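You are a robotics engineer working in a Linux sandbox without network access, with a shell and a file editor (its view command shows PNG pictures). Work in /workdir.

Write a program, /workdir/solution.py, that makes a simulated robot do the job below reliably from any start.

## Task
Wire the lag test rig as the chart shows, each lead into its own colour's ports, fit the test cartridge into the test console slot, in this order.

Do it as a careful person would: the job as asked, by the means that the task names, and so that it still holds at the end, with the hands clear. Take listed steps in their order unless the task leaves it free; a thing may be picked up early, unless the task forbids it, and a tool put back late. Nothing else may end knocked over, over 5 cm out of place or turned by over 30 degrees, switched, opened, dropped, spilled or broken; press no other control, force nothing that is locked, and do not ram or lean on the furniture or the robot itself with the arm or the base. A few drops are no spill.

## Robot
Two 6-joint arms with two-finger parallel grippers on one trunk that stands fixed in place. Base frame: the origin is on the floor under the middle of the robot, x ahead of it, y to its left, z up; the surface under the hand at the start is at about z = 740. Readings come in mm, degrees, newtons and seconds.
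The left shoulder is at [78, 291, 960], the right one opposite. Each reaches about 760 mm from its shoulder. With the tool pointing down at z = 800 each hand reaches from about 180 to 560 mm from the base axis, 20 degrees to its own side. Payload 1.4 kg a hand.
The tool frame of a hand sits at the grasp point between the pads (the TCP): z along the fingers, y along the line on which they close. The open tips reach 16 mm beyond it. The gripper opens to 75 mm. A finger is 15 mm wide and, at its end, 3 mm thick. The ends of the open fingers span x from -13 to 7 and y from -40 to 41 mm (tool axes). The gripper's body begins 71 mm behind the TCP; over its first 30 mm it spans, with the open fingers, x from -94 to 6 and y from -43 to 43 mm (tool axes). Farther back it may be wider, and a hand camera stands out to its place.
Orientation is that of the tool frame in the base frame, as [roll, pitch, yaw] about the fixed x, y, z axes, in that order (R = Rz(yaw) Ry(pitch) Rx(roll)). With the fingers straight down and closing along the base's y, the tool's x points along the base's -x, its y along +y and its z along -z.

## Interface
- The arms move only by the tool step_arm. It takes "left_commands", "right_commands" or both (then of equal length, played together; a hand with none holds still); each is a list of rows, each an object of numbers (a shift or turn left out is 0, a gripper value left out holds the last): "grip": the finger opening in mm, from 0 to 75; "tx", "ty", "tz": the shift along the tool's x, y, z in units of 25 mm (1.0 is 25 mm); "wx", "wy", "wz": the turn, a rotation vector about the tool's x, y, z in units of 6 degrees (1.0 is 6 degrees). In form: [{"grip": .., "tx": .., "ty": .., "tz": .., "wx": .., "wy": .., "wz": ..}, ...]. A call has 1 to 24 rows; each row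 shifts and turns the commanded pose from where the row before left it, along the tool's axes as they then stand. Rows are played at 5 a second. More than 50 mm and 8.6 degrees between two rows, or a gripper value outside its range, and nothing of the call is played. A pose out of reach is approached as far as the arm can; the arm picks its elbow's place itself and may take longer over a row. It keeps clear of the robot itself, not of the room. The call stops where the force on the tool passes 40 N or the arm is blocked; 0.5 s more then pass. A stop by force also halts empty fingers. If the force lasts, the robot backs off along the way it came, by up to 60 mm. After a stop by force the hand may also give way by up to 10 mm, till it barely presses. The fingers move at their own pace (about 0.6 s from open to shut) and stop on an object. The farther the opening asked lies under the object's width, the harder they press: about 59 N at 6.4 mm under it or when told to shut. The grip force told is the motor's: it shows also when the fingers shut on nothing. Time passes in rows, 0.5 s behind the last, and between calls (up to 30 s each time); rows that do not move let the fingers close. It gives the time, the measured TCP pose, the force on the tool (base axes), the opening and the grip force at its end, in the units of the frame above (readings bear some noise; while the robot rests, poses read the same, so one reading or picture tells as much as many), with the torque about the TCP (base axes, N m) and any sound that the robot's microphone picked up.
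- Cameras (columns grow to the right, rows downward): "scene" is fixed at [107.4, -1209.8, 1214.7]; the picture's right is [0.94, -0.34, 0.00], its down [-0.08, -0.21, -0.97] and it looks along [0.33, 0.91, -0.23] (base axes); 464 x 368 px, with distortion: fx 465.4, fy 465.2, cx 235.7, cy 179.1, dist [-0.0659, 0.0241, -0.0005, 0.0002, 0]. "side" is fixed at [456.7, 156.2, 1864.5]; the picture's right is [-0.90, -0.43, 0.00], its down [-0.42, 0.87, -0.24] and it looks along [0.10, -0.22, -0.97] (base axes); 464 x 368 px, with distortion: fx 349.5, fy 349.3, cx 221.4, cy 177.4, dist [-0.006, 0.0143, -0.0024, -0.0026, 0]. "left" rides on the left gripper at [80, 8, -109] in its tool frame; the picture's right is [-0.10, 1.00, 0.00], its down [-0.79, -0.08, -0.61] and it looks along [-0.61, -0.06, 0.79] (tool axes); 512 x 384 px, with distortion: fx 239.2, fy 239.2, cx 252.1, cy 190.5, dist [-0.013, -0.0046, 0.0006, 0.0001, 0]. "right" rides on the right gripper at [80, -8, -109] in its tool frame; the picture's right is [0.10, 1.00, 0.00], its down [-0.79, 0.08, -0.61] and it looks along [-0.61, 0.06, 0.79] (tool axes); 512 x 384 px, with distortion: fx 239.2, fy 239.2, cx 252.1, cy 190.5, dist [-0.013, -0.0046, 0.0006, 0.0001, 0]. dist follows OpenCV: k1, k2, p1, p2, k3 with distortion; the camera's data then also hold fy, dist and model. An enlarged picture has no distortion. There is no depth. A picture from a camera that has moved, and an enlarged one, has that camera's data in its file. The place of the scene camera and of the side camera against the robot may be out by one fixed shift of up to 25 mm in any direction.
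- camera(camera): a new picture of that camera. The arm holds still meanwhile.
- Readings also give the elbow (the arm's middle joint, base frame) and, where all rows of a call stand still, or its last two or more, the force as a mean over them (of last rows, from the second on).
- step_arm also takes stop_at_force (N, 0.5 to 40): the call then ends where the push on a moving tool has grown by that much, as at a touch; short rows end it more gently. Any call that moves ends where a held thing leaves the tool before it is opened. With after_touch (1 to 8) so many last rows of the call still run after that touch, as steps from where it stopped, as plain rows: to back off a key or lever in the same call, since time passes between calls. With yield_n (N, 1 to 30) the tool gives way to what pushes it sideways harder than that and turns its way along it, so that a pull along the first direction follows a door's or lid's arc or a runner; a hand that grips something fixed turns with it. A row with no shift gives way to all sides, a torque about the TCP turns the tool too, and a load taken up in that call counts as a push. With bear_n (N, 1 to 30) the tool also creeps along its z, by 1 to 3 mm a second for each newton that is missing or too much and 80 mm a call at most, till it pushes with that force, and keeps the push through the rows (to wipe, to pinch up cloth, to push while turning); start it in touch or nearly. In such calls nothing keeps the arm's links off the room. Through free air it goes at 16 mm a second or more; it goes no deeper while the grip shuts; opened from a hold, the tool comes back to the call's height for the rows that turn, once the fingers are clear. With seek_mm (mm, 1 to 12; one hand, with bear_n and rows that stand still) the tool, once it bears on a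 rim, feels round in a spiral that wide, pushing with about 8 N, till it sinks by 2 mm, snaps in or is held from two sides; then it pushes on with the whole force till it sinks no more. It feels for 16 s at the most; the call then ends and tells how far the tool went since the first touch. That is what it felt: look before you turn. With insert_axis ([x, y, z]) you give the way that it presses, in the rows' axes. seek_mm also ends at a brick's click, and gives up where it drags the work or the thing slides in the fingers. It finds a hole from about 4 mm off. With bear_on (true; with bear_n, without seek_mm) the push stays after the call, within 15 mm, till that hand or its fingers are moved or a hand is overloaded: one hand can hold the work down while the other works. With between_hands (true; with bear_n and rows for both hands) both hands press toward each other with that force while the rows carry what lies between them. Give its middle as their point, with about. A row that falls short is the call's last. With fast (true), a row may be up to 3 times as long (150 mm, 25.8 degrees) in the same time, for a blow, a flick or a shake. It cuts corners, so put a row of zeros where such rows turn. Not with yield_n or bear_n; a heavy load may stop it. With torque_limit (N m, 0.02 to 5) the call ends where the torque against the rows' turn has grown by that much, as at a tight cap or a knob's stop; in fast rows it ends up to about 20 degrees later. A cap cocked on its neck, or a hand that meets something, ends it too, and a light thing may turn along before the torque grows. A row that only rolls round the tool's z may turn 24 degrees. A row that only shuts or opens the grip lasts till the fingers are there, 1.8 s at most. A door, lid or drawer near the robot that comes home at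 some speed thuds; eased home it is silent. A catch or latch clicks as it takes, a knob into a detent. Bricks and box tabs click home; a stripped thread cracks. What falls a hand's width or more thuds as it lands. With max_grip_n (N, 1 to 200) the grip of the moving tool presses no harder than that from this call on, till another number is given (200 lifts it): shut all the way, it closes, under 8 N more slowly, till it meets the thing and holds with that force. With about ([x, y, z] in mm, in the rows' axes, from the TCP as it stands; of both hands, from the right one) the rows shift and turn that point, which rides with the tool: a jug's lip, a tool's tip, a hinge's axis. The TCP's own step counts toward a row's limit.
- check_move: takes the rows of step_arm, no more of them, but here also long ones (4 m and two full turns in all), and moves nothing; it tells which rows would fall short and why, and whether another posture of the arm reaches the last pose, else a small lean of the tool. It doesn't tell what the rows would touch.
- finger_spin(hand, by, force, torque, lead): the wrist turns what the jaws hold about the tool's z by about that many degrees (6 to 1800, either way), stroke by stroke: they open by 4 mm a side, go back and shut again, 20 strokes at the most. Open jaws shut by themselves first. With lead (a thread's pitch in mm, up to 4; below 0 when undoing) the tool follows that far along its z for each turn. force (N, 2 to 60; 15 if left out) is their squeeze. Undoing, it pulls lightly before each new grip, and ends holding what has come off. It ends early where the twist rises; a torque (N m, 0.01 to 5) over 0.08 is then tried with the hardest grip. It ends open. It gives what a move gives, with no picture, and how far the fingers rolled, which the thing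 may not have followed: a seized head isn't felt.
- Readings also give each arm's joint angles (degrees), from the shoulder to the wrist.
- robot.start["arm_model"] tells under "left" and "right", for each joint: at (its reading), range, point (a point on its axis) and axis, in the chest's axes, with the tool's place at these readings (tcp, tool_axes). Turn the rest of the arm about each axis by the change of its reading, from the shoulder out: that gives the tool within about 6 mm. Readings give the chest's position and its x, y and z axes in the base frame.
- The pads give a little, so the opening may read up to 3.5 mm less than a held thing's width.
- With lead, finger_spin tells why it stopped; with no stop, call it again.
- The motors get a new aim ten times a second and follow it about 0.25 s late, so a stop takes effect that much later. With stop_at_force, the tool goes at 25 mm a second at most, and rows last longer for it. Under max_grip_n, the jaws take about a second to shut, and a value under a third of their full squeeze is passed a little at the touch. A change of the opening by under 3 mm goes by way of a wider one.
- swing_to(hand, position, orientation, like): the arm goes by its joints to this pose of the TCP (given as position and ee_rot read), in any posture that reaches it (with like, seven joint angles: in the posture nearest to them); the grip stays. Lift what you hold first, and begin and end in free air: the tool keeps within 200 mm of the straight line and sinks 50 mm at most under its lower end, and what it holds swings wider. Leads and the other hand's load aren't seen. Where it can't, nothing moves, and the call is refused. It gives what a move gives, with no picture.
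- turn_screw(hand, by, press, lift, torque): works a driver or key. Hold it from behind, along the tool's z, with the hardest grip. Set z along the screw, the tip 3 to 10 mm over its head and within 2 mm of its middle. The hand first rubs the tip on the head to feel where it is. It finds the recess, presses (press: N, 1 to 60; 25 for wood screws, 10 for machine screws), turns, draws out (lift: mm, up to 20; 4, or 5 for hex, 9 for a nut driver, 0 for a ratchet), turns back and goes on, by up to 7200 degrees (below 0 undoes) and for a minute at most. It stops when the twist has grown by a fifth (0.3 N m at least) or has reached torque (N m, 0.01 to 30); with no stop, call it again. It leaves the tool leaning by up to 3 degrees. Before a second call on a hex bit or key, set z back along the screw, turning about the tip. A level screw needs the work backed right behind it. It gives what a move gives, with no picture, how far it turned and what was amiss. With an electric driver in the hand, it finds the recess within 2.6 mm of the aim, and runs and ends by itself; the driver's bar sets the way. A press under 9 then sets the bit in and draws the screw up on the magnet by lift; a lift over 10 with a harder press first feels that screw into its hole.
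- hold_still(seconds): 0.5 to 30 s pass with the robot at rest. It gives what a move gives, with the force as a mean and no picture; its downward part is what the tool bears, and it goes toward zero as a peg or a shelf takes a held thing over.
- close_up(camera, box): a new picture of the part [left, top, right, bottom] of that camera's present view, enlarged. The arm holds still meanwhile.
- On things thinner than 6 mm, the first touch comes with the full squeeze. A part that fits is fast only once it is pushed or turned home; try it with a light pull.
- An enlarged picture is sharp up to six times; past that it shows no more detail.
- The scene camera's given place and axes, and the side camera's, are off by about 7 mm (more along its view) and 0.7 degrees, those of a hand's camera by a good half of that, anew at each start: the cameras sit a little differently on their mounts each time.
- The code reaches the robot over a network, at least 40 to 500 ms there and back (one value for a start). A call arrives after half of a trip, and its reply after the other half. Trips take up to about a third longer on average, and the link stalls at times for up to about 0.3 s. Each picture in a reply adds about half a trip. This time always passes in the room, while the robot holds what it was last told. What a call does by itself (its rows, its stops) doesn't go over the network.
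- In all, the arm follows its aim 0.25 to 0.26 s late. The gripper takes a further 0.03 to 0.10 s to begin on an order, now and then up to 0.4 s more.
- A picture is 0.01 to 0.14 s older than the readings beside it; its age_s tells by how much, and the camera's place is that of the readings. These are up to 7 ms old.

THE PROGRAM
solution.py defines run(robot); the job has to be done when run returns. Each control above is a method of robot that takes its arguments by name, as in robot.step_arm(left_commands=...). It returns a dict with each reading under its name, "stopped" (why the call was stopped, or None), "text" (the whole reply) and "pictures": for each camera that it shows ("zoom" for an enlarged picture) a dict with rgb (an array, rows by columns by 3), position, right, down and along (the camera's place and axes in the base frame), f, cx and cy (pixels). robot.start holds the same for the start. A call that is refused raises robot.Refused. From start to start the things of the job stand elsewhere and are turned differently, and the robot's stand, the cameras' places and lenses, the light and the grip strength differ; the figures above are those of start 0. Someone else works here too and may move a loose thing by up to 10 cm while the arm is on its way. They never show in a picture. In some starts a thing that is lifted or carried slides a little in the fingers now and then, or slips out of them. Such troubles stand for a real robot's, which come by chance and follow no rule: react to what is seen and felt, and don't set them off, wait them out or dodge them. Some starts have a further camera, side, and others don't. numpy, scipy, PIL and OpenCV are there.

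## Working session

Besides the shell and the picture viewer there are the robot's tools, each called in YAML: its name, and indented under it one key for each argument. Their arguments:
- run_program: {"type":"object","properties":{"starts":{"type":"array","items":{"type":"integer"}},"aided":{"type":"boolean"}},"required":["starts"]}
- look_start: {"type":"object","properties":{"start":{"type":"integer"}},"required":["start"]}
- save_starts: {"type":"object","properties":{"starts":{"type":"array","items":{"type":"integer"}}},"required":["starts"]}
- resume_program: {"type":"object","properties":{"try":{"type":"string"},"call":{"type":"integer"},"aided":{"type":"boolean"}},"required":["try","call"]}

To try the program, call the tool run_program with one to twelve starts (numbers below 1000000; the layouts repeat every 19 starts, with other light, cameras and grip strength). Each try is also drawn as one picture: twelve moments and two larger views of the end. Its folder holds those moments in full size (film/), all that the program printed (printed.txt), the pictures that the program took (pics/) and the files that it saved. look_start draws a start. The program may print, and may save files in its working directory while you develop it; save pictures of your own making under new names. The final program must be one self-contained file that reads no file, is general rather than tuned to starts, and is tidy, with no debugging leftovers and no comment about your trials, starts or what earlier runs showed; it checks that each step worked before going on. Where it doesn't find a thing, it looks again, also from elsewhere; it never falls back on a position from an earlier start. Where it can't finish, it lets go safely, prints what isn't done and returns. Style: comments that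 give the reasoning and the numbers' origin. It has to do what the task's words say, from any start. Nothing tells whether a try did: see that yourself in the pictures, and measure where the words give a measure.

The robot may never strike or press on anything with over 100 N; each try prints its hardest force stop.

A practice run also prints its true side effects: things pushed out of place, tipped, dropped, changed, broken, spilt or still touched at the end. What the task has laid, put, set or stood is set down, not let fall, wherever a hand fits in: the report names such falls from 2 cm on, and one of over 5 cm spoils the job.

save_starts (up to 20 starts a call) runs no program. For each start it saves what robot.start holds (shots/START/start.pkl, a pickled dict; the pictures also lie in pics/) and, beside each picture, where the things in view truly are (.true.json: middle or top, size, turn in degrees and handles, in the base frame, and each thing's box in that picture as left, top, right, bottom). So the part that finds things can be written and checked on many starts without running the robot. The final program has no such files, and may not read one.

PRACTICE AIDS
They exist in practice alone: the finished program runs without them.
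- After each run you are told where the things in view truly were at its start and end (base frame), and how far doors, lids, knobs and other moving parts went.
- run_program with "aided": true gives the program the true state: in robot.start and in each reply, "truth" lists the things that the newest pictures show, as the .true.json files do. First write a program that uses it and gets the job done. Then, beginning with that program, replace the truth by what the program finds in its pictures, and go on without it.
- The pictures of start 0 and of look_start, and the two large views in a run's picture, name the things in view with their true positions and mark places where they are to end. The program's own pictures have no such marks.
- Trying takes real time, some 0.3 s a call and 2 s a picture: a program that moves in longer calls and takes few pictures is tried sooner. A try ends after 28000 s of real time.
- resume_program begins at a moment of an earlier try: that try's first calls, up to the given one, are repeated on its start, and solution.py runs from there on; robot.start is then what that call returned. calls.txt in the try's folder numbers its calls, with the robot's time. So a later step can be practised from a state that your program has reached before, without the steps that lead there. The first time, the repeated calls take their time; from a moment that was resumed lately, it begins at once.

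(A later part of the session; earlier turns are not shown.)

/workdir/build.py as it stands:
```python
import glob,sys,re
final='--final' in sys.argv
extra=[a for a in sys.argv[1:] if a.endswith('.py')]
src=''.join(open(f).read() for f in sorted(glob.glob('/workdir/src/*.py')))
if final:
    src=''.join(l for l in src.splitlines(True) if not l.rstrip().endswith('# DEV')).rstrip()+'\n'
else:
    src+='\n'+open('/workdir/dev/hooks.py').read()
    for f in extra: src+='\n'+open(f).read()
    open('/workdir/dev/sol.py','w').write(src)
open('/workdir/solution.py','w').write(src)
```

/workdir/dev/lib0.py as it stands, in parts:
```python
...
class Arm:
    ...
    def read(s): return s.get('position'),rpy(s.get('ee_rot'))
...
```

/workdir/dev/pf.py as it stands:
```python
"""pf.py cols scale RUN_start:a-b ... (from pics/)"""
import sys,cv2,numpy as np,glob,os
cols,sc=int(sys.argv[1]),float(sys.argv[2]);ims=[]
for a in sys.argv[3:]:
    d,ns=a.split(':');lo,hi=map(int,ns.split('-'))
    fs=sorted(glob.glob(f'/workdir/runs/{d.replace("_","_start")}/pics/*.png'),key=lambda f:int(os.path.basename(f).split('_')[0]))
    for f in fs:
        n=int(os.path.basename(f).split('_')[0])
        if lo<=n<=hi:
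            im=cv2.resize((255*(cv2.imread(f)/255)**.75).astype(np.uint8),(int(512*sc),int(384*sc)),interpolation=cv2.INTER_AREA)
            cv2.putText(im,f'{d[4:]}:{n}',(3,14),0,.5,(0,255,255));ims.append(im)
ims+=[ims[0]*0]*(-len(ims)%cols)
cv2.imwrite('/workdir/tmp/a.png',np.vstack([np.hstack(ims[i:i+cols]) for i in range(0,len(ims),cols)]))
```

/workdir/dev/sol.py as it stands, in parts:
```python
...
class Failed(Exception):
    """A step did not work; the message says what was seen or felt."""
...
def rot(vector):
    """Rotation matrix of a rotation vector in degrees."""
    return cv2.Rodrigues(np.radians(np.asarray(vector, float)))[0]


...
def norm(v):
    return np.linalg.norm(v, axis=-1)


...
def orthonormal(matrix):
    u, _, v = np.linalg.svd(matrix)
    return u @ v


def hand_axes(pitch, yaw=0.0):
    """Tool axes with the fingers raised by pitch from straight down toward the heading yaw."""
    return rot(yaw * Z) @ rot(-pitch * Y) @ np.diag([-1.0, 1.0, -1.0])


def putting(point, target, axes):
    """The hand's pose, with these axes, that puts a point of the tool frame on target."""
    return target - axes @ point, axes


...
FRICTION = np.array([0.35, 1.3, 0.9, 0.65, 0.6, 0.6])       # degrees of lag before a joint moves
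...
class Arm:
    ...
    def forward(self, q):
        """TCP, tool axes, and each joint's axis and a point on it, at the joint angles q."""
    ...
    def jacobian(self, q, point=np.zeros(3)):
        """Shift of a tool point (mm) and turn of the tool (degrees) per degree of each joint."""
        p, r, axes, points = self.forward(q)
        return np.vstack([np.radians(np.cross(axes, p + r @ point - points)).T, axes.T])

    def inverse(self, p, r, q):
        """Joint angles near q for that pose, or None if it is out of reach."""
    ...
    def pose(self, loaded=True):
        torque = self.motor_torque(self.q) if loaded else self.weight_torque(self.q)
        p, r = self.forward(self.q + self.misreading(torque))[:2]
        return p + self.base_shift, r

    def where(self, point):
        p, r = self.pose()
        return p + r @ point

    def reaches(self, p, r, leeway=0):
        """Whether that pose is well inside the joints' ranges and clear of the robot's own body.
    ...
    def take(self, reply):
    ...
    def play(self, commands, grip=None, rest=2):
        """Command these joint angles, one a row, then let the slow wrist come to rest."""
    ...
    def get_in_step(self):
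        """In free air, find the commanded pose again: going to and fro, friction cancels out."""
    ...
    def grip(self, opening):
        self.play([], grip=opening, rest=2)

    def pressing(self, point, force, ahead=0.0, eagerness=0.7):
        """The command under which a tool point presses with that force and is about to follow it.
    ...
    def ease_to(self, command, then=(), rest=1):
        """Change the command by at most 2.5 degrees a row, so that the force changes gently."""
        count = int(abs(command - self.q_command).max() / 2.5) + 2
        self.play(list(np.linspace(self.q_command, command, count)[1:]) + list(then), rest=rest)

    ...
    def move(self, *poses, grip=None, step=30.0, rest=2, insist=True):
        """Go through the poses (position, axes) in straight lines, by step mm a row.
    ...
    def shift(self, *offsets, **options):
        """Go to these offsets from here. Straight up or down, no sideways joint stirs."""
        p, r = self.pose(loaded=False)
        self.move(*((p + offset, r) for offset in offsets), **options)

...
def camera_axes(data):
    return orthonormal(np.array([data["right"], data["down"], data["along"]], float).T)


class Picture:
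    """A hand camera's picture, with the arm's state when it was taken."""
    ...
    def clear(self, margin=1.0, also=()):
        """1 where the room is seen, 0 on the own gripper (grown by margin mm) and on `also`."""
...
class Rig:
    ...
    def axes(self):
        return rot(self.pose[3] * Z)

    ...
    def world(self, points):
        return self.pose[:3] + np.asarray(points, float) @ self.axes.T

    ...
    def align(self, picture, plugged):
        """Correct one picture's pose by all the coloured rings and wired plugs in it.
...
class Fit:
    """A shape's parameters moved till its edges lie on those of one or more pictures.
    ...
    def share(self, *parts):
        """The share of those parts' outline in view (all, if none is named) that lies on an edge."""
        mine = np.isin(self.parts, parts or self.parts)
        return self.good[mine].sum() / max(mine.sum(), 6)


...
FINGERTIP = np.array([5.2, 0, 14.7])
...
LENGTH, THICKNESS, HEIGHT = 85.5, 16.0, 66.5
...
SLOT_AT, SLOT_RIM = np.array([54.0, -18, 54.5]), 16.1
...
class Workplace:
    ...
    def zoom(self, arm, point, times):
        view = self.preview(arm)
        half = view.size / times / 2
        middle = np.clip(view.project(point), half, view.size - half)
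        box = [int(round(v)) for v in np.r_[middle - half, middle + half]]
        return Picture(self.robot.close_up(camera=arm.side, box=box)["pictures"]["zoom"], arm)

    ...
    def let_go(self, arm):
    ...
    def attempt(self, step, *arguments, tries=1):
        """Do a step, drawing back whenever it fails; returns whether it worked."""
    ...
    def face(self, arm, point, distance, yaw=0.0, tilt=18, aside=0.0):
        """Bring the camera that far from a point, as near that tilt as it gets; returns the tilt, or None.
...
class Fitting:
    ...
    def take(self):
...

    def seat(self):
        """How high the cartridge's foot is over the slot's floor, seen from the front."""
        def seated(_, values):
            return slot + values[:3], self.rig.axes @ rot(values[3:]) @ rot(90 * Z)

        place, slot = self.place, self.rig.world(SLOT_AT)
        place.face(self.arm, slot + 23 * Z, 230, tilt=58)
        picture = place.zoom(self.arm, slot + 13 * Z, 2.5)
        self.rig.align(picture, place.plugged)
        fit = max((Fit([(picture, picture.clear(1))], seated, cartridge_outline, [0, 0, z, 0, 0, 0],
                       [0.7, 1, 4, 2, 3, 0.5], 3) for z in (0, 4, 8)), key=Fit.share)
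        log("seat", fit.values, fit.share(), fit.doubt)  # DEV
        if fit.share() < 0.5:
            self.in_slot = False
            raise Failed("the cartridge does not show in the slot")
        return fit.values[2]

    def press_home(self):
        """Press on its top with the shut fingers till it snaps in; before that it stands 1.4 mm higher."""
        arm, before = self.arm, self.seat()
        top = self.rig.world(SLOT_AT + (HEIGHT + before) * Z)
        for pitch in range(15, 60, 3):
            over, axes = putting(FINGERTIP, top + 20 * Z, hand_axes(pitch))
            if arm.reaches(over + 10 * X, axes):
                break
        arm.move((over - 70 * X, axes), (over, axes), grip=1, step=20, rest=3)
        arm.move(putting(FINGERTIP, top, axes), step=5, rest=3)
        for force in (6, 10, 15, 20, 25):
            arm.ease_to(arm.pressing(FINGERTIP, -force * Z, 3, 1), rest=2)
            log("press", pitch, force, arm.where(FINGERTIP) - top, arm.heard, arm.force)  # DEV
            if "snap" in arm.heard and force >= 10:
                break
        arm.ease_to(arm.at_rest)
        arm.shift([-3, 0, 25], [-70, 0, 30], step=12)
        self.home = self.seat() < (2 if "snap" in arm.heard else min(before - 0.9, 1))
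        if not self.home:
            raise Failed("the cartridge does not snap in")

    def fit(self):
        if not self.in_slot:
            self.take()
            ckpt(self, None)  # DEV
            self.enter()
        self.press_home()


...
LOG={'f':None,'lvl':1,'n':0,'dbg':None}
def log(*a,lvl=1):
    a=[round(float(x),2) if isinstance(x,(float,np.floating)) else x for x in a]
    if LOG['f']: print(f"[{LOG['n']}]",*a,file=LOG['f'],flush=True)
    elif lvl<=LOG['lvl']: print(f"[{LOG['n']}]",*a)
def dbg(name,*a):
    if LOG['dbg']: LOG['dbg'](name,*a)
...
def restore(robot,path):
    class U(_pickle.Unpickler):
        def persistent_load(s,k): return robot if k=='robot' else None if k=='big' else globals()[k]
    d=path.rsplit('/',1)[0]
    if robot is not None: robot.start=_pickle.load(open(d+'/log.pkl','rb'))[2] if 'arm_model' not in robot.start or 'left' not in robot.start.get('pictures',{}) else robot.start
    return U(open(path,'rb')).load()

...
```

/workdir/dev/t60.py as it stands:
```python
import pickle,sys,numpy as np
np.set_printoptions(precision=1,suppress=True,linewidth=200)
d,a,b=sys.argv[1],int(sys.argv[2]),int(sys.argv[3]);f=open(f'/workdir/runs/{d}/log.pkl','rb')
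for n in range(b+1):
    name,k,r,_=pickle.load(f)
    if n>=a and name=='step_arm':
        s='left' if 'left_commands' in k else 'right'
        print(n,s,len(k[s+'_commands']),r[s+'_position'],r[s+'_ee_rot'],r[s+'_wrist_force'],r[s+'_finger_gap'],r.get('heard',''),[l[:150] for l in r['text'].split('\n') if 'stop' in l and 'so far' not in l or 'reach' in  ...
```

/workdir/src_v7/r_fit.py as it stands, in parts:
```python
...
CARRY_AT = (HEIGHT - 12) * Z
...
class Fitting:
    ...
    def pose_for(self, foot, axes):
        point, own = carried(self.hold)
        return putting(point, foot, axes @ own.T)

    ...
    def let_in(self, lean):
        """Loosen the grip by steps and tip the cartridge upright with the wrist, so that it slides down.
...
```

run_program:
  starts: [50016]
  aided: true

```text
start 50016: the program ran to its end; ended at 94 s after 50 calls; force stops 0; side effects: none; picture: runs/043_start50016/film.png
truly, at the start (base frame, mm): yellow lead middle [370.0, 193.0, 743.0]; yellow plug middle [481.0, 219.0, 746.0], turned -88.0 degrees; yellow plug middle [482.0, 173.0, 746.0], turned -88.0 degrees; white lead middle [339.0, 310.0, 743.0]; white plug middle [447.0, 355.0, 746.0], turned -91.0 degrees; white plug middle [446.0, 309.0, 746.0], turned -91.0 degrees; green lead middle [330.0, 32.0, 743.0]; green plug middle [443.0, 19.0, 746.0], turned -108.0 degrees; green plug middle [429.0, -25.0, 746.0], turned -108.0 degrees; blue lead middle [384.0, 120.0, 743.0]; blue plug middle [497.0, 135.0, 746.0], turned -94.0 degrees; blue plug middle [494.0, 89.0, 746.0], turned -94.0 degrees; red lead middle [393.0, -138.0, 743.0]; red plug middle [479.0, -68.0, 746.0], turned -69.0 degrees; red plug middle [511.0, -116.0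, 746.0], turned -66.0 degrees; black lead middle [399.0, -250.0, 743.0]
truly, at the end (base frame, mm): yellow lead middle [370.0, 193.0, 743.0]; yellow plug middle [481.0, 219.0, 746.0], turned -88.0 degrees; yellow plug middle [482.0, 173.0, 746.0], turned -88.0 degrees; white lead middle [339.0, 310.0, 743.0]; white plug middle [447.0, 355.0, 746.0], turned -91.0 degrees; white plug middle [446.0, 309.0, 746.0], turned -91.0 degrees; green lead middle [330.0, 32.0, 743.0]; green plug middle [443.0, 19.0, 746.0], turned -108.0 degrees; green plug middle [429.0, -25.0, 746.0], turned -108.0 degrees; blue lead middle [384.0, 120.0, 743.0]; blue plug middle [497.0, 135.0, 746.0], turned -94.0 degrees; blue plug middle [494.0, 89.0, 746.0], turned -94.0 degrees; red lead middle [393.0, -138.0, 743.0]; red plug middle [479.0, -68.0, 746.0], turned -69.0 degrees; red plug middle [511.0, -116.0, 746.0], turned -66.0 degrees; black lead middle [399.0, -250.0, 743.0]
50 [-0.15 -0.28 -0.04 -2.17 -0.82  1.17 -5.71 -4.52  6.75  0.11 -0.51  0.02 -2.06 -3.47 -1.11] [558.18 338.05 737.63  -0.03]
```

```bash
cd /workdir; sed -n 1,112p src/c_picture.py | head -70; grep -n -A32 "def align" src/d_rig.py; cat > dev/t64.py <<'E'
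import sys,json,glob;sys.path.insert(0,'/workdir/dev')
import sol;from sol import *
f=restore(None,'/workdir/runs/043_start50016/ck_50.pkl')[0];place=f.place;arm=f.arm;rig=f.rig
def load(n,d='040_start50016'):
    j=glob.glob(f'/workdir/runs/{d}/pics/{n}_*.json')[0];v=json.load(open(j));v['rgb']=cv2.imread(j[:-4]+'png')[...,::-1].copy()
    for k in ('position','right','down','along'): v[k]=np.array(v[k])
    r=orthonormal(camera_axes(v)@arm.mount_axes.T);p=v['position']-r@arm.mount
    arm.q=arm.q_command=arm.inverse(p,r,np.array([0,30,95,40,90,0.]));return Picture(v,arm)
if __name__=='__main__':
    pic=load(744);slot=rig.world(SLOT_AT)
    seated=lambda _,v:(slot+v[:3],rig.axes@rot(v[3:])@rot(90*Z))
    for z,l in ((0,0),(4,0),(8,0),(12,0),(8,-8),(11,-12),(11,12),(11,-20)):
        fit=Fit([(pic,pic.clear(1))],seated,cartridge_outline,[0,0,z,0,l,0],[0.7,1,4,2,3,0.5],3)
        o,a=seated(0,fit.values)
        print(z,l,fit.values,fit.share(),o+HEIGHT*a[:,2]-slot)
E
python3 dev/t64.py
```

```text
# ------------------------------------------------------------------------------------- pictures
def camera_axes(data):
    return orthonormal(np.array([data["right"], data["down"], data["along"]], float).T)


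class Picture:
    """A hand camera's picture, with the arm's state when it was taken."""

    def __init__(self, data, arm):
        self.arm, self.gap = arm, arm.gap
        self.rgb = np.asarray(data["rgb"], np.float32)
        self.size = np.array(self.rgb.shape[1::-1])
        self.focal = np.array([data["f"], data.get("fy", data["f"])])
        self.centre = np.array([data["cx"], data["cy"]])
        self.dist = data.get("dist", np.zeros(5))
        # The camera's place is told more finely than the joint angles, so these are taken from it.
        axes = camera_axes(data) @ arm.mount_axes.T
        q = arm.inverse(data["position"] - axes @ arm.mount, axes, arm.q)
        self.q = arm.q = arm.q if q is None else q
        self.torque = arm.motor_torque(self.q)
        self.wobble = np.zeros(6)               # joint errors of this picture alone
        self.place()

    def place(self):
        """Work out where hand and camera truly were, from the present calibration."""
        arm = self.arm
        self.true_q = self.q + arm.misreading(self.torque) + self.wobble
        tcp, self.tool, self.joint_axes, joint_points = arm.forward(self.true_q)
        self.tcp, self.joint_points = tcp + arm.base_shift, joint_points + arm.base_shift
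        self.eye = self.tcp + self.tool @ (arm.mount + arm.errors[6:9])
        self.axes = self.tool @ rot(arm.errors[9:12]) @ arm.mount_axes

    def from_tool(self, points):
        return self.tcp + np.asarray(points, float) @ self.tool.T

    def project(self, points):
        local = (points - self.eye) @ self.axes
        x, y = np.moveaxis(local[..., :2] / np.maximum(local[..., 2:], 1.0), -1, 0)
        k1, k2, p1, p2, _ = self.dist
        r2 = np.minimum(x * x + y * y, 2.5)     # past the picture's corner the lens model folds back
        near = r2 < 2.5
        radial = 1 + k1 * r2 + k2 * r2 * r2
        u = x * radial + near * (2 * p1 * x * y + p2 * (r2 + 2 * x * x))
        v = y * radial + near * (2 * p2 * x * y + p1 * (r2 + 2 * y * y))
        return np.stack([u, v], -1) * self.focal + self.centre

    def scale(self, point):
        """Pixels per mm at that point."""
        return self.focal[0] / max((point - self.eye) @ self.axes[:, 2], 1.0)

    def sample(self, pixels, image=None):
        """Values at a two-dimensional array of pixel places; zero outside the picture."""
        pixels = np.clip(pixels, -9, 9999).astype(np.float32)
        return cv2.remap(self.rgb if image is None else image, pixels, None, cv2.INTER_LINEAR)

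    def cover(self, pieces, margin):
        """Mask of what convex pieces (corner points) hide, grown by margin pixels."""
        mask = np.zeros(self.rgb.shape[:2], np.uint8)
        for corners in pieces:
            hull = cv2.convexHull(np.clip(self.project(corners), -9999, 9999).round().astype(np.int32))
            cv2.fillConvexPoly(mask, hull, 1)
            cv2.polylines(mask, [hull], True, 1, 2 * int(margin) + 1)
        return mask

    def clear(self, margin=1.0, also=()):
        """1 where the room is seen, 0 on the own gripper (grown by margin mm) and on `also`."""
        body = box_corners((-94, -48, -95), (6, 48, -62))
        pieces = [self.from_tool(piece) for piece in finger_pieces(self.gap) + [body]]
        mask = 1 - self.cover(pieces + list(also), margin * self.scale(self.tcp))
        mask[[0, -1]] = mask[:, [0, -1]] = 0
216:    def align(self, picture, plugged):
217-        """Correct one picture's pose by all the coloured rings and wired plugs in it.
218-
219-        After a quick move the joints lie anywhere in their play, which shifts a view by up to 3 mm.
220-        """
221-        nearest = min(range(len(PORTS)), key=lambda index: norm(picture.project(self.port(index)) - picture.size / 2))
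222-        scale, rgb, clear = picture.scale(self.port(nearest)), self.balanced(picture), picture.clear(2)
223-        reach, score, full = int(6 * scale), 0, 0
224-        for colour, hue in HUES.items():
225-            rings = [[self.port(index) + radius * CIRCLE for index in ports_of(colour)] for radius in RING_EDGES[2:4]]
226-            plugs = [piece for index in ports_of(colour) if index in plugged
227-                     for piece in plug_pieces(self.port(index) + plugged[index] * X, self.axes)[BODY:]]
228-            drawn = np.maximum(picture.cover(rings[1], 0) - picture.cover(rings[0], 0), picture.cover(plugs, 0))
229-            fine, coarse = (cv2.GaussianBlur(drawn.astype(np.float32), (0, 0), blur * scale) for blur in (0.5, 2))
230-            shown = np.pad(np.minimum(hue_strength(rgb, hue), 0.5) * clear, reach).astype(np.float32)
231-            score = score + cv2.matchTemplate(shown, (fine - coarse) * clear, cv2.TM_CCORR)
232-            full += 0.5 * ((fine - coarse) * fine * clear).sum()
233-        score = cv2.resize(score, None, fx=5, fy=5, interpolation=cv2.INTER_LANCZOS4)
234-        shift = (np.array(cv2.minMaxLoc(score)[3]) - 2) / 5 - reach
235-        log("  align", shift / scale, score.max() / max(full, 1), full / scale ** 2, lvl=2)  # DEV
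236-        picture.aligned = (shift / scale, score.max() / max(full, 1), full / scale ** 2)  # DEV
237-        if score.max() > max(0.35 * full, 4 * scale ** 2):
238-            at = self.port(nearest)[None]
239-            slopes = self.linearise(picture, self.local(at), picture.project(at), False)[2] * self.SLACK
240-            picture.wobble = self.SLACK * np.linalg.lstsq(slopes, shift, rcond=None)[0]
241-            picture.place()
242-
243-
0 0 [  0.52   0.48   6.94  -0.13 -12.95  -0.26] 0.845360824742268 [-14.38   0.68  71.75]
4 0 [ 0.13  0.08  8.29  0.21 -8.33  0.06] 0.3203285420944558 [-9.51 -0.15 74.08]
8 0 [-0.11 -1.1   8.34  0.07  0.24  0.09] 0.26403326403326405 [ 0.17 -1.18 74.84]
12 0 [-0.3  -1.14 11.1   0.08  2.88  0.16] 0.3303769401330377 [ 3.04 -1.22 77.52]
8 -8 [ -1.54   0.39  10.87  -0.38 -10.93  -0.3 ] 0.5263157894736842 [-14.16   0.86  76.16]
11 -12 [ -1.61   0.41  10.93  -0.32 -10.96  -0.24] 0.5182186234817814 [-14.25   0.82  76.21]
11 12 [ 0.01 -1.72 10.31  0.07  6.52  0.16] 0.4157303370786517 [ 7.56 -1.79 76.38]
11 -20 [  0.61   0.48   7.05  -0.12 -13.16  -0.22] 0.8494845360824742 [-14.53   0.66  71.8 ]
```

```bash
cd /workdir; python3 - <<'E'
import sys;sys.path.insert(0,'dev');from ed import sub
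sub('r_fit', ('    def seat(self):','    def fit(self):'), '''    def seat(self):
        """Seen from the front: the foot's height over the slot's floor, and the lean away from the robot."""
        def seated(_, values):
            return slot + values[:3], self.rig.axes @ rot(values[3:]) @ rot(90 * Z)

        place, slot = self.place, self.rig.world(SLOT_AT)
        place.face(self.arm, slot + 23 * Z, 230, tilt=58)
        picture = place.zoom(self.arm, slot + 13 * Z, 2.5)
        self.rig.align(picture, place.plugged)
        # It has slid down, or it perches on the rim's chamfer, 7 mm up, where it can lean by 13 degrees.
        fit = max((Fit([(picture, picture.clear(1))], seated, cartridge_outline, [0, 0, z, 0, lean, 0],
                       [0.7, 1, 4, 2, 3, 0.5], 3) for z, lean in [(0, 0), (4, 0), (8, 0), (7, -13), (7, 13)]),
                  key=Fit.share)
        log("seat", fit.values, fit.share(), fit.doubt)  # DEV
        if fit.share() < 0.5:
            self.in_slot = False
            raise Failed("the cartridge does not show in the slot")
        return fit.values[[2, 4]]

    def point_at(self, target, height):
        """Bring the shut fingers' tip from the front to that height over a target; returns the hand's pose."""
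        for pitch in range(15, 60, 3):
            over, axes = putting(FINGERTIP, target + height * Z, hand_axes(pitch))
            if self.arm.reaches(over + 10 * X, axes):
                break
        self.arm.move((over - 70 * X, axes), (over, axes), grip=1, step=20, rest=3)
        return over, axes

    def tip_upright(self, height, lean):
        """Push a leaning cartridge's top edge from the side till it slides down; from above it would topple."""
        # 12 mm over their tip the fingers are 16 mm deep, about a middle 3 mm farther out. Ending
        # 13 mm off, they push 3 mm past upright, which is under 1 N for the soft wrist.
        beside, end = (self.rig.world(SLOT_AT + [np.sign(lean) * x - 3, 0, HEIGHT + height - 12]) for x in (42, 13))
        over, axes = self.point_at(beside, 32)
        self.arm.move(putting(FINGERTIP, beside, axes), step=8)
        self.arm.move(putting(FINGERTIP, end, axes), step=2.5, rest=3)
        dbg("tipped", self)  # DEV
        self.arm.move(putting(FINGERTIP, beside, axes), (over, axes), (over - 70 * X, axes), step=12)

    def press_home(self, height):
        """Press on its top with the shut fingers till it snaps in; before that it stands 1.4 mm higher."""
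        arm, top = self.arm, self.rig.world(SLOT_AT + (HEIGHT + height) * Z)
        over, axes = self.point_at(top, 20)
        arm.move(putting(FINGERTIP, top, axes), step=5, rest=3)
        for force in (6, 10, 15, 20, 25):
            arm.ease_to(arm.pressing(FINGERTIP, -force * Z, 3, 1), rest=2)
            log("press", force, arm.where(FINGERTIP) - top, arm.heard, arm.force)  # DEV
            slid_off = (top - arm.where(FINGERTIP))[2] > height + 10
            if slid_off or "snap" in arm.heard and force >= 10:
                break
        arm.ease_to(arm.at_rest)
        arm.move((over, axes), (over + [-70, 0, 10], axes), step=12)
        self.home = self.seat()[0] < (2 if "snap" in arm.heard else min(height - 0.9, 1))
        if not self.home:
            raise Failed("the cartridge does not snap in")

''')
sub('r_fit','''        self.press_home()
''','''        height, lean = self.seat()
        if abs(lean) > 3:                       # in the slot itself it has 2 degrees of play
            self.tip_upright(height, lean)
            height, lean = self.seat()
        if abs(lean) > 3:
            raise Failed("the cartridge still leans in the slot's mouth")
        self.press_home(height)
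''')
E
cat > dev/exp14.py <<'E'
def scene_zoom(robot):
    v=robot.start['pictures']['scene'];d=np.array([612,320,850.])-v['position']
    u=v['cx']+v['f']*(d@v['right'])/(d@v['along']);w=v['cy']+v['f']*(d@v['down'])/(d@v['along'])
    robot.close_up(camera='scene',box=[int(u-38),int(w-30),int(u+38),int(w+30)])
def setup(robot):
    now=robot.start
    f=restore(robot,'/workdir/runs/043_start50016/ck_50.pkl')[0];place=f.place
    robot.start=_pickle.load(open('/workdir/shots/50016/start.pkl','rb'))
    for a in (place.left,place.right):
        a.take(now);a.q_command=a.q.copy();a.command=a.forward(a.q)[:2];a.bias[:]=0;a.heard=''
    place.plugged={i:14 for i in range(14)};place.working=place.left
    LOG['dbg']=lambda name,*a: scene_zoom(robot) if name=='tipped' else None
    return f
def _run(robot):
    f=setup(robot);arm=f.arm
    arm.shift([3,0,30],[-90,0,40],step=10);arm.get_in_step();f.in_slot=True
    scene_zoom(robot)
    f.place.attempt(f.fit,tries=3);print(f.home);scene_zoom(robot)
E
python3 build.py dev/exp14.py
```

```text
(no output)
```

resume_program:
  try: "040_start50016"
  call: 685

```text
start 50016: the program ran to its end; ended at 1298 s after 22 calls; force stops 0; side effects: none; picture: runs/044_start50016/film.png
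truly, at the start (base frame, mm): yellow lead middle [370.0, 193.0, 743.0]; yellow plug middle [481.0, 219.0, 746.0], turned -88.0 degrees; yellow plug middle [482.0, 173.0, 746.0], turned -88.0 degrees; white lead middle [339.0, 310.0, 743.0]; white plug middle [447.0, 355.0, 746.0], turned -91.0 degrees; white plug middle [446.0, 309.0, 746.0], turned -91.0 degrees; green lead middle [330.0, 32.0, 743.0]; green plug middle [443.0, 19.0, 746.0], turned -108.0 degrees; green plug middle [429.0, -25.0, 746.0], turned -108.0 degrees; blue lead middle [384.0, 120.0, 743.0]; blue plug middle [497.0, 135.0, 746.0], turned -94.0 degrees; blue plug middle [494.0, 89.0, 746.0], turned -94.0 degrees; red lead middle [393.0, -138.0, 743.0]; red plug middle [479.0, -68.0, 746.0], turned -69.0 degrees; red plug middle [511.0, -116.0, 746.0], turned -66.0 degrees; black lead middle [399.0, -250.0, 743.0]
truly, at the end (base frame, mm): yellow lead middle [442.0, 257.0, 756.0]; yellow plug middle [548.0, 338.0, 770.0], turned -90.0 degrees; yellow plug middle [548.0, 203.0, 770.0], turned -90.0 degrees; white lead middle [441.0, 241.0, 756.0]; white plug middle [548.0, 302.0, 770.0], turned -91.0 degrees; white plug middle [548.0, 169.0, 770.0], turned -90.0 degrees; green lead middle [441.0, 43.0, 757.0]; green plug middle [547.0, 119.0, 770.0], turned -89.0 degrees; green plug middle [548.0, -19.0, 770.0], turned -90.0 degrees; blue lead middle [442.0, 28.0, 755.0]; blue plug middle [548.0, 85.0, 770.0], turned -90.0 degrees; blue plug middle [548.0, -53.0, 770.0], turned -91.0 degrees; red lead middle [440.0, -17.0, 757.0]; red plug middle [547.0, 51.0, 770.0], turned -89.0 degrees; red plug middle [548.0, -87.0, 769.0], turned -90.0 degrees; black lead middle [440.0, -215.0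, 760.0]
True
```

```bash
cd /workdir; cat runs/044_start50016/log.txt; python3 dev/pf.py 3 0.9 044_50016:0-9999; python3 dev/t60.py 044_start50016 0 22
```

```text
[3] resync [-0.23  1.79  0.92 -0.77 -0.47  0.61]
[6]   align [-5.87 -5.87] 0.0 0.0
[6] seat [  1.06  -0.72   7.87  -0.34 -17.12  -0.26] 0.84 [0.21 0.13 0.15 0.14 0.21 0.21]
[11] SOUND heard snap
[13]   align [-5.88 -5.88] 0.0 0.0
[13] seat [-0.33  0.01 -0.14 -0.19 -0.35 -0.26] 0.81 [0.24 0.13 0.12 0.16 0.27 0.3 ]
[16] press 6 [-1.59 -1.4   0.95] snap [-2.2 -0.7  8.8]
[17] press 10 [-2.01 -0.86  0.93] snap [-1.2  0.2 13.4]
[21]   align [-5.95 -5.95] 0.0 0.0
[21] seat [-0.14 -0.05 -0.11 -0.22 -0.56 -0.28] 0.82 [0.25 0.13 0.12 0.16 0.27 0.31]
[22] END real 40.89 cpu 1.11
1 left 16 [518.4, 318.3, 894.3] [179.0, 25.8, 178.6] [9.4, -0.6, 0.6] 0.0  []
2 left 6 [517.3, 290.4, 912.1] [178.3, 30.8, 179.4] [9.0, 0.4, 1.2] 0.0  []
3 left 6 [515.2, 319.5, 906.2] [179.4, 27.8, 179.6] [-8.2, -1.4, -1.9] 0.0  []
5 left 7 [558.7, 313.5, 907.7] [178.0, 40.5, 178.1] [-0.3, 0.8, 2.0] 74.5  []
7 left 12 [568.4, 317.9, 906.2] [178.6, 19.1, 178.3] [-13.3, 0.3, -2.7] 0.0  []
8 left 7 [568.8, 318.9, 876.8] [178.7, 19.6, 178.5] [0.9, -0.3, 2.2] 0.0  []
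9 left 15 [597.8, 319.2, 874.5] [178.7, 19.3, 178.4] [-16.6, -0.2, -2.3] 0.0  []
11 left 14 [497.5, 318.5, 902.1] [178.8, 18.7, 178.7] [8.2, -1.2, -0.4] 0.0 snap []
12 left 9 [558.5, 312.4, 909.3] [177.6, 40.6, 177.3] [7.4, 0.9, -1.4] 74.9  []
14 left 11 [610.2, 316.3, 898.1] [178.4, 28.1, 178.1] [-14.8, -0.8, -1.6] 0.0  []
15 left 8 [610.5, 318.8, 879.0] [178.6, 28.3, 178.4] [-0.5, -1.2, 2.3] 0.0  []
16 left 4 [608.9, 318.4, 873.5] [178.5, 27.8, 178.4] [-2.2, -0.7, 8.8] 0.0  []
17 left 3 [608.4, 316.5, 872.3] [178.5, 27.6, 178.2] [-1.2, 0.2, 13.4] 0.0  []
18 left 3 [610.1, 316.4, 875.2] [178.4, 28.0, 178.1] [-6.1, 0.8, -0.2] 0.0  []
19 left 10 [540.0, 317.1, 900.4] [178.5, 27.7, 178.4] [9.9, -0.6, 1.3] 0.0  []
20 left 7 [557.1, 313.4, 907.3] [177.7, 40.5, 178.0] [5.9, 1.0, -1.8] 74.9  []
```

View /workdir/tmp/a.png

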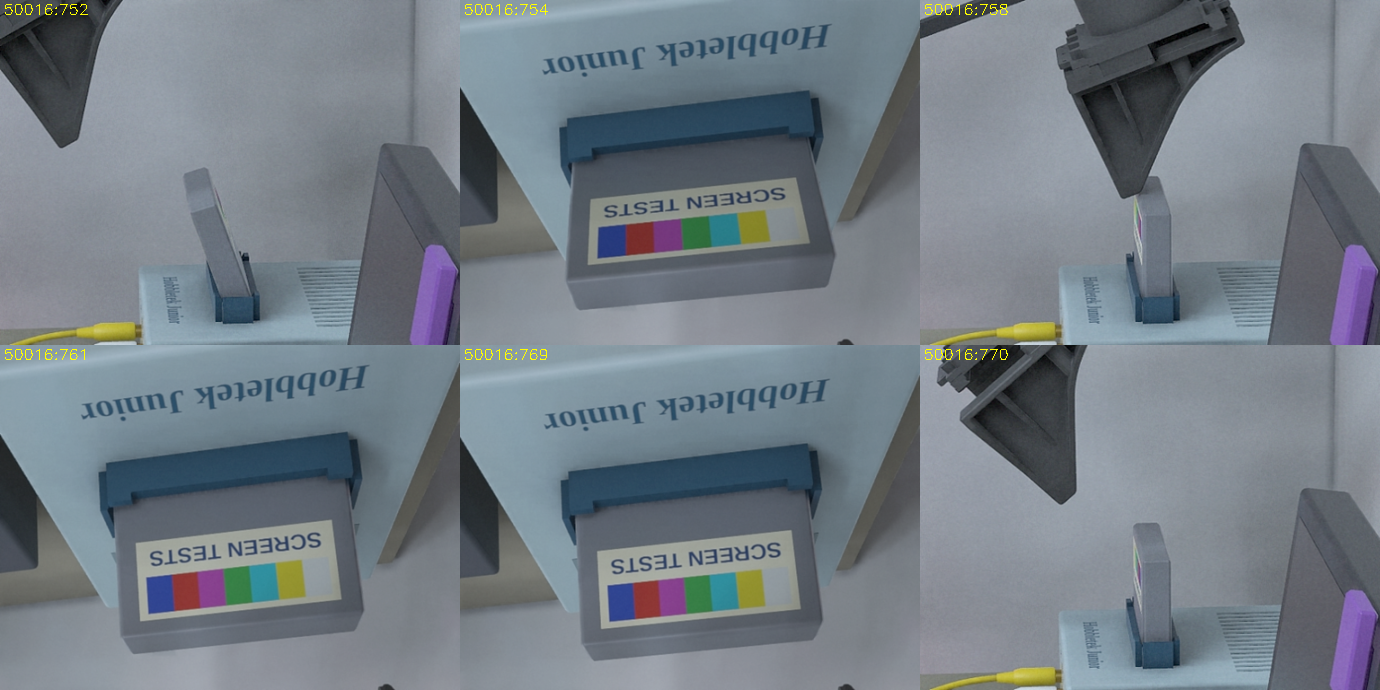

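```bash
cd /workdir; grep -n -A18 "def let_in" src/r_fit.py; grep -n -A16 "def fit(self)" src/r_fit.py
python3 - <<'E'
s=open('dev/exp14.py').read().split('def _run')[0]
s+='''
def _run(robot):
    f=setup(robot);arm=f.arm;place=f.place;rig=f.rig
    mouth = rig.world(SLOT_AT + SLOT_RIM * Z)
    for lean in np.arange(4, 16.1, 0.5):
        axes = rig.axes @ rot(-lean * Y) @ rot(-90 * Z)
        if arm.reaches(*f.pose_for(mouth + [4, 0, 8], axes)): break
    print('lean',lean,arm.gap,arm.q)
    arm.squeezing=True;wrist=np.eye(6)[3]
    start, lever = arm.at_rest, norm(arm.jacobian(arm.q)[:3, 3])
    angle=CARRY_AT[2] * np.radians(lean) / lever
    def show(): print(LOG['n'],arm.q,arm.gap,arm.heard);scene_zoom(robot)
    show()
    for slack, share in ((5, 0.5), (12, 1.0)):
        arm.grip(THICKNESS + slack);show()
        arm.play([start - (share * angle + FRICTION) * wrist]);show()
    for more in (3,6,9):
        arm.play([start - (angle + more/lever + FRICTION) * wrist]);show()
    f.in_slot=True
    place.let_go(arm);show()
    f.place.attempt(f.fit,tries=3);print(f.home);scene_zoom(robot)
'''
open('dev/exp15.py','w').write(s)
E
python3 build.py dev/exp15.py
```

```text
196:    def let_in(self, lean):
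197-        """Loosen the grip by steps and tip the cartridge upright with the wrist, so that it slides down.
198-
199-        Tipped while still gripped, a foot that rests on the chamfer would ride up it and out.
200-        """
201-        arm, wrist = self.arm, np.eye(6)[3]
202-        start, angle = arm.at_rest, CARRY_AT[2] * np.radians(lean) / norm(arm.jacobian(arm.q)[:3, 3])
203-        arm.ease_to(start)
204-        self.in_slot = True
205-        for slack, share in ((5, 0.5), (12, 1.0)):
206-            arm.grip(THICKNESS + slack)
207-            self.place.zoom(arm, arm.where(carried(self.hold)[0] + [25, 0, -15]), 3)  # DEV
208-            arm.play([start - (share * angle + FRICTION) * wrist])
209-            self.place.zoom(arm, arm.where(carried(self.hold)[0] + [25, 0, -15]), 3)  # DEV
210-        self.place.let_go(arm)
211-
212-    def seat(self):
213-        """Seen from the front: the foot's height over the slot's floor, and the lean away from the robot."""
214-        def seated(_, values):
268:    def fit(self):
269-        if not self.in_slot:
270-            self.take()
271-            ckpt(self, None)  # DEV
272-            self.enter()
273-        height, lean = self.seat()
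274-        if abs(lean) > 3:                       # in the slot itself it has 2 degrees of play
275-            self.tip_upright(height, lean)
276-            height, lean = self.seat()
277-        if abs(lean) > 3:
278-            raise Failed("the cartridge still leans in the slot's mouth")
279-        self.press_home(height)
280-
281-
```

resume_program:
  try: "040_start50016"
  call: 675

```text
start 50016: the program ran to its end; ended at 1273 s after 29 calls; force stops 0; side effects: none; picture: runs/045_start50016/film.png
truly, at the start (base frame, mm): yellow lead middle [370.0, 193.0, 743.0]; yellow plug middle [481.0, 219.0, 746.0], turned -88.0 degrees; yellow plug middle [482.0, 173.0, 746.0], turned -88.0 degrees; white lead middle [339.0, 310.0, 743.0]; white plug middle [447.0, 355.0, 746.0], turned -91.0 degrees; white plug middle [446.0, 309.0, 746.0], turned -91.0 degrees; green lead middle [330.0, 32.0, 743.0]; green plug middle [443.0, 19.0, 746.0], turned -108.0 degrees; green plug middle [429.0, -25.0, 746.0], turned -108.0 degrees; blue lead middle [384.0, 120.0, 743.0]; blue plug middle [497.0, 135.0, 746.0], turned -94.0 degrees; blue plug middle [494.0, 89.0, 746.0], turned -94.0 degrees; red lead middle [393.0, -138.0, 743.0]; red plug middle [479.0, -68.0, 746.0], turned -69.0 degrees; red plug middle [511.0, -116.0, 746.0], turned -66.0 degrees; black lead middle [399.0, -250.0, 743.0]
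truly, at the end (base frame, mm): yellow lead middle [442.0, 257.0, 756.0]; yellow plug middle [548.0, 338.0, 770.0], turned -90.0 degrees; yellow plug middle [548.0, 203.0, 770.0], turned -90.0 degrees; white lead middle [441.0, 241.0, 756.0]; white plug middle [548.0, 302.0, 770.0], turned -91.0 degrees; white plug middle [548.0, 169.0, 770.0], turned -90.0 degrees; green lead middle [441.0, 43.0, 757.0]; green plug middle [547.0, 119.0, 770.0], turned -89.0 degrees; green plug middle [548.0, -19.0, 770.0], turned -90.0 degrees; blue lead middle [442.0, 28.0, 755.0]; blue plug middle [548.0, 85.0, 770.0], turned -90.0 degrees; blue plug middle [548.0, -53.0, 770.0], turned -91.0 degrees; red lead middle [440.0, -17.0, 757.0]; red plug middle [547.0, 51.0, 770.0], turned -89.0 degrees; red plug middle [548.0, -87.0, 769.0], turned -90.0 degrees; black lead middle [440.0, -215.0, 760.0]
lean 13.5 15.2 [  2.61  55.25  54.08  58.2   92.4  -89.5 ]
0 [  2.61  55.25  54.08  58.2   92.4  -89.5 ] 15.2 
2 [  2.59  55.19  55.21  57.22  92.4  -89.6 ] 21.3 
4 [  2.61  55.28  55.07  57.18  92.5  -89.6 ] 21.3 
6 [  2.6   55.29  55.09  57.1   92.5  -89.6 ] 28.1 
8 [  2.62  55.31  55.1   55.79  92.49 -89.6 ] 28.1 
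10 [  2.61  55.29  55.17  55.07  92.5  -89.61] 28.1 
12 [  2.63  55.28  55.19  54.2   92.49 -89.6 ] 28.1 
14 [  2.68  55.31  55.22  53.41  92.51 -89.6 ] 28.1 
17 [  2.86  30.8   88.62  41.92  93.21 -89.5 ] 50.2 
True
```

```bash
cd /workdir; cat runs/045_start50016/log.txt; python3 dev/pf.py 4 0.9 045_50016:0-9999; python3 dev/t60.py 045_start50016 0 22
```

```text
[20]   align [-5.96 -5.96] 0.0 0.0
[20] seat [-0.97  0.5   0.37 -0.08 -0.45 -0.25] 0.82 [0.27 0.13 0.13 0.16 0.3  0.31]
[23] SOUND heard snap
[23] press 6 [ 0.12  0.24 -0.15] snap [ 6.6 -0.6 12.2]
[24] press 10 [-0.01  0.14 -0.15] snap [ 1.8 -0.3 15.8]
[28]   align [-6.09 -6.09] 0.0 0.0
[28] seat [-0.74 -0.12 -0.68 -0.13 -0.29 -0.28] 0.81 [0.24 0.13 0.13 0.16 0.27 0.29]
[29] END real 66.61 cpu 2.01
2 left 2 [599.8, 326.6, 848.7] [167.6, -2.3, 88.3] [6.5, -0.1, 1.8] 21.3  []
4 left 3 [600.6, 326.6, 848.7] [167.5, -2.3, 88.3] [0.2, 0.8, 1.6] 21.3  []
6 left 2 [600.7, 326.7, 848.6] [167.5, -2.3, 88.4] [0.1, 0.1, 1.4] 28.1  []
8 left 3 [606.0, 326.2, 849.6] [166.2, -2.3, 88.4] [0.0, 0.2, 1.4] 28.1  []
10 left 3 [608.7, 326.2, 850.1] [165.5, -2.3, 88.4] [1.6, -0.2, 0.9] 28.1  []
12 left 3 [612.0, 325.8, 851.1] [164.7, -2.3, 88.4] [1.4, -0.1, 1.5] 28.1  []
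14 left 3 [614.9, 325.4, 851.5] [163.9, -2.3, 88.5] [1.6, -0.1, 2.0] 28.1  []
16 left 2 [614.9, 325.4, 851.3] [163.9, -2.3, 88.4] [0.7, 0.4, 0.9] 50.2  []
17 left 12 [535.7, 329.6, 893.4] [161.3, -2.9, 88.6] [8.6, -0.3, -0.3] 50.2  []
19 left 21 [551.9, 309.8, 902.0] [178.0, 38.7, 177.8] [7.4, -0.9, -0.4] 74.9  []
21 left 10 [606.0, 318.5, 894.3] [178.3, 27.7, 178.2] [-13.2, -0.6, -3.1] 0.0  []
22 left 8 [611.9, 320.5, 875.9] [178.4, 28.5, 178.4] [-2.1, -0.7, 1.9] 0.0  []
```

View /workdir/tmp/a.png

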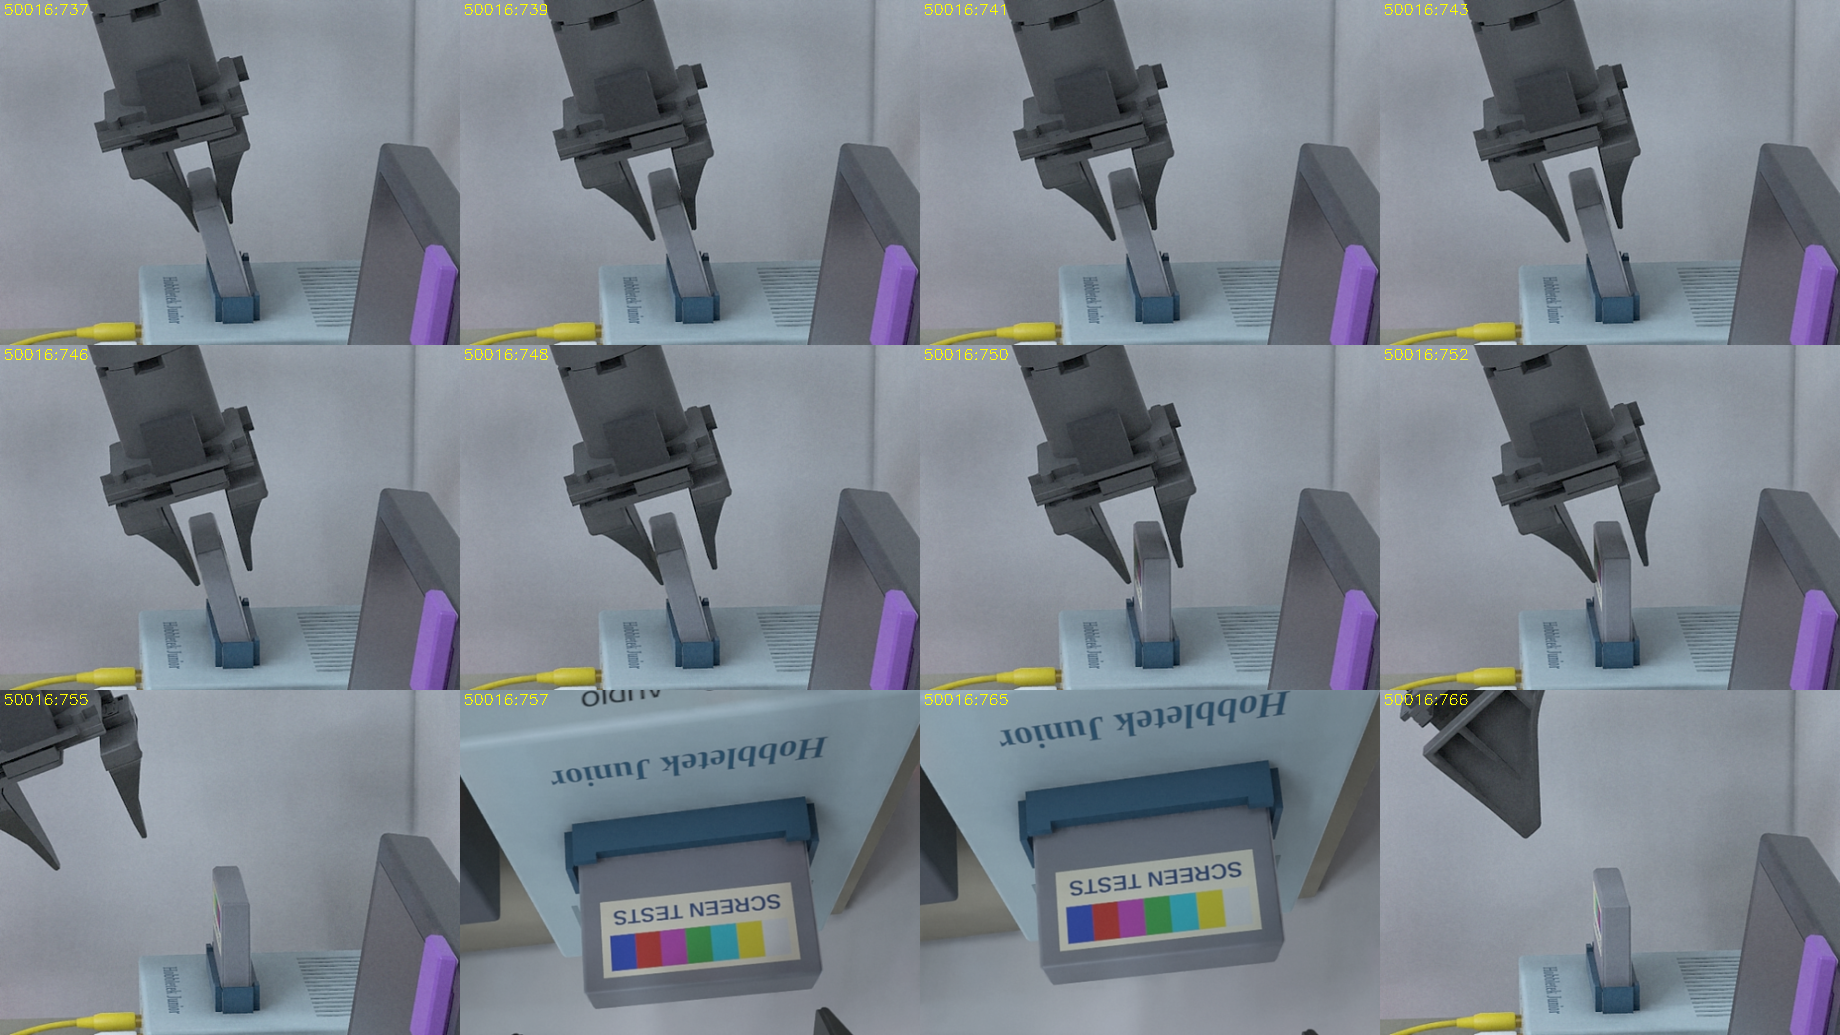

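```bash
cd /workdir; python3 - <<'E'
import sys;sys.path.insert(0,'dev');from ed import sub
sub('r_fit', ("        start, angle = arm.at_rest, CARRY_AT[2]","        self.place.let_go(arm)\n\n    def seat"), '''        start, lever, upright = arm.at_rest, norm(arm.jacobian(arm.q)[:3, 3]), CARRY_AT[2] * np.radians(lean)
        arm.ease_to(start)
        self.in_slot = True
        # The nearer finger does the tipping, so at the last it has to cross its 6 mm of slack as well.
        for slack, ways in ((5, [upright / 2]), (12, upright + np.linspace(0, 6, 4))):
            arm.grip(THICKNESS + slack)
            arm.play([start - (way / lever + FRICTION) * wrist for way in ways])
            dbg("tipped", self)  # DEV
''')
s=open('dev/exp14.py').read().split('def _run')[0]
s+='''
def _run(robot):
    f=setup(robot);arm=f.arm;arm.squeezing=True
    f.let_in(13.5);scene_zoom(robot)
    f.place.attempt(f.fit,tries=3);print(f.home);scene_zoom(robot)
'''
open('dev/exp16.py','w').write(s)
E
grep -n -A18 "def let_in" src/r_fit.py; python3 build.py dev/exp16.py
```

```text
196:    def let_in(self, lean):
197-        """Loosen the grip by steps and tip the cartridge upright with the wrist, so that it slides down.
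198-
199-        Tipped while still gripped, a foot that rests on the chamfer would ride up it and out.
200-        """
201-        arm, wrist = self.arm, np.eye(6)[3]
202-        start, lever, upright = arm.at_rest, norm(arm.jacobian(arm.q)[:3, 3]), CARRY_AT[2] * np.radians(lean)
203-        arm.ease_to(start)
204-        self.in_slot = True
205-        # The nearer finger does the tipping, so at the last it has to cross its 6 mm of slack as well.
206-        for slack, ways in ((5, [upright / 2]), (12, upright + np.linspace(0, 6, 4))):
207-            arm.grip(THICKNESS + slack)
208-            arm.play([start - (way / lever + FRICTION) * wrist for way in ways])
209-            dbg("tipped", self)  # DEV
210-        self.place.let_go(arm)
211-
212-    def seat(self):
213-        """Seen from the front: the foot's height over the slot's floor, and the lean away from the robot."""
214-        def seated(_, values):
```

resume_program:
  try: "040_start50016"
  call: 675

```text
start 50016: the program ran to its end; ended at 1267 s after 21 calls; force stops 0; side effects: none; picture: runs/046_start50016/film.png
truly, at the start (base frame, mm): yellow lead middle [370.0, 193.0, 743.0]; yellow plug middle [481.0, 219.0, 746.0], turned -88.0 degrees; yellow plug middle [482.0, 173.0, 746.0], turned -88.0 degrees; white lead middle [339.0, 310.0, 743.0]; white plug middle [447.0, 355.0, 746.0], turned -91.0 degrees; white plug middle [446.0, 309.0, 746.0], turned -91.0 degrees; green lead middle [330.0, 32.0, 743.0]; green plug middle [443.0, 19.0, 746.0], turned -108.0 degrees; green plug middle [429.0, -25.0, 746.0], turned -108.0 degrees; blue lead middle [384.0, 120.0, 743.0]; blue plug middle [497.0, 135.0, 746.0], turned -94.0 degrees; blue plug middle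 [494.0, 89.0, 746.0], turned -94.0 degrees; red lead middle [393.0, -138.0, 743.0]; red plug middle [479.0, -68.0, 746.0], turned -69.0 degrees; red plug middle [511.0, -116.0, 746.0], turned -66.0 degrees; black lead middle [399.0, -250.0, 743.0]
truly, at the end (base frame, mm): yellow lead middle [442.0, 257.0, 756.0]; yellow plug middle [548.0, 338.0, 770.0], turned -90.0 degrees; yellow plug middle [548.0, 203.0, 770.0], turned -90.0 degrees; white lead middle [441.0, 241.0, 756.0]; white plug middle [548.0, 302.0, 770.0], turned -91.0 degrees; white plug middle [548.0, 169.0, 770.0], turned -90.0 degrees; green lead middle [441.0, 43.0, 757.0]; green plug middle [547.0, 119.0, 770.0], turned -89.0 degrees; green plug middle [548.0, -19.0, 770.0], turned -90.0 degrees; blue lead middle [442.0, 28.0, 755.0]; blue plug middle [548.0, 85.0, 770.0], turned -90.0 degrees; blue plug middle [548.0, -53.0, 770.0], turned -91.0 degrees; red lead middle [440.0, -17.0, 757.0]; red plug middle [547.0, 51.0, 770.0], turned -89.0 degrees; red plug middle [548.0, -87.0, 769.0], turned -90.0 degrees; black lead middle [440.0, -215.0, 760.0]
True
```

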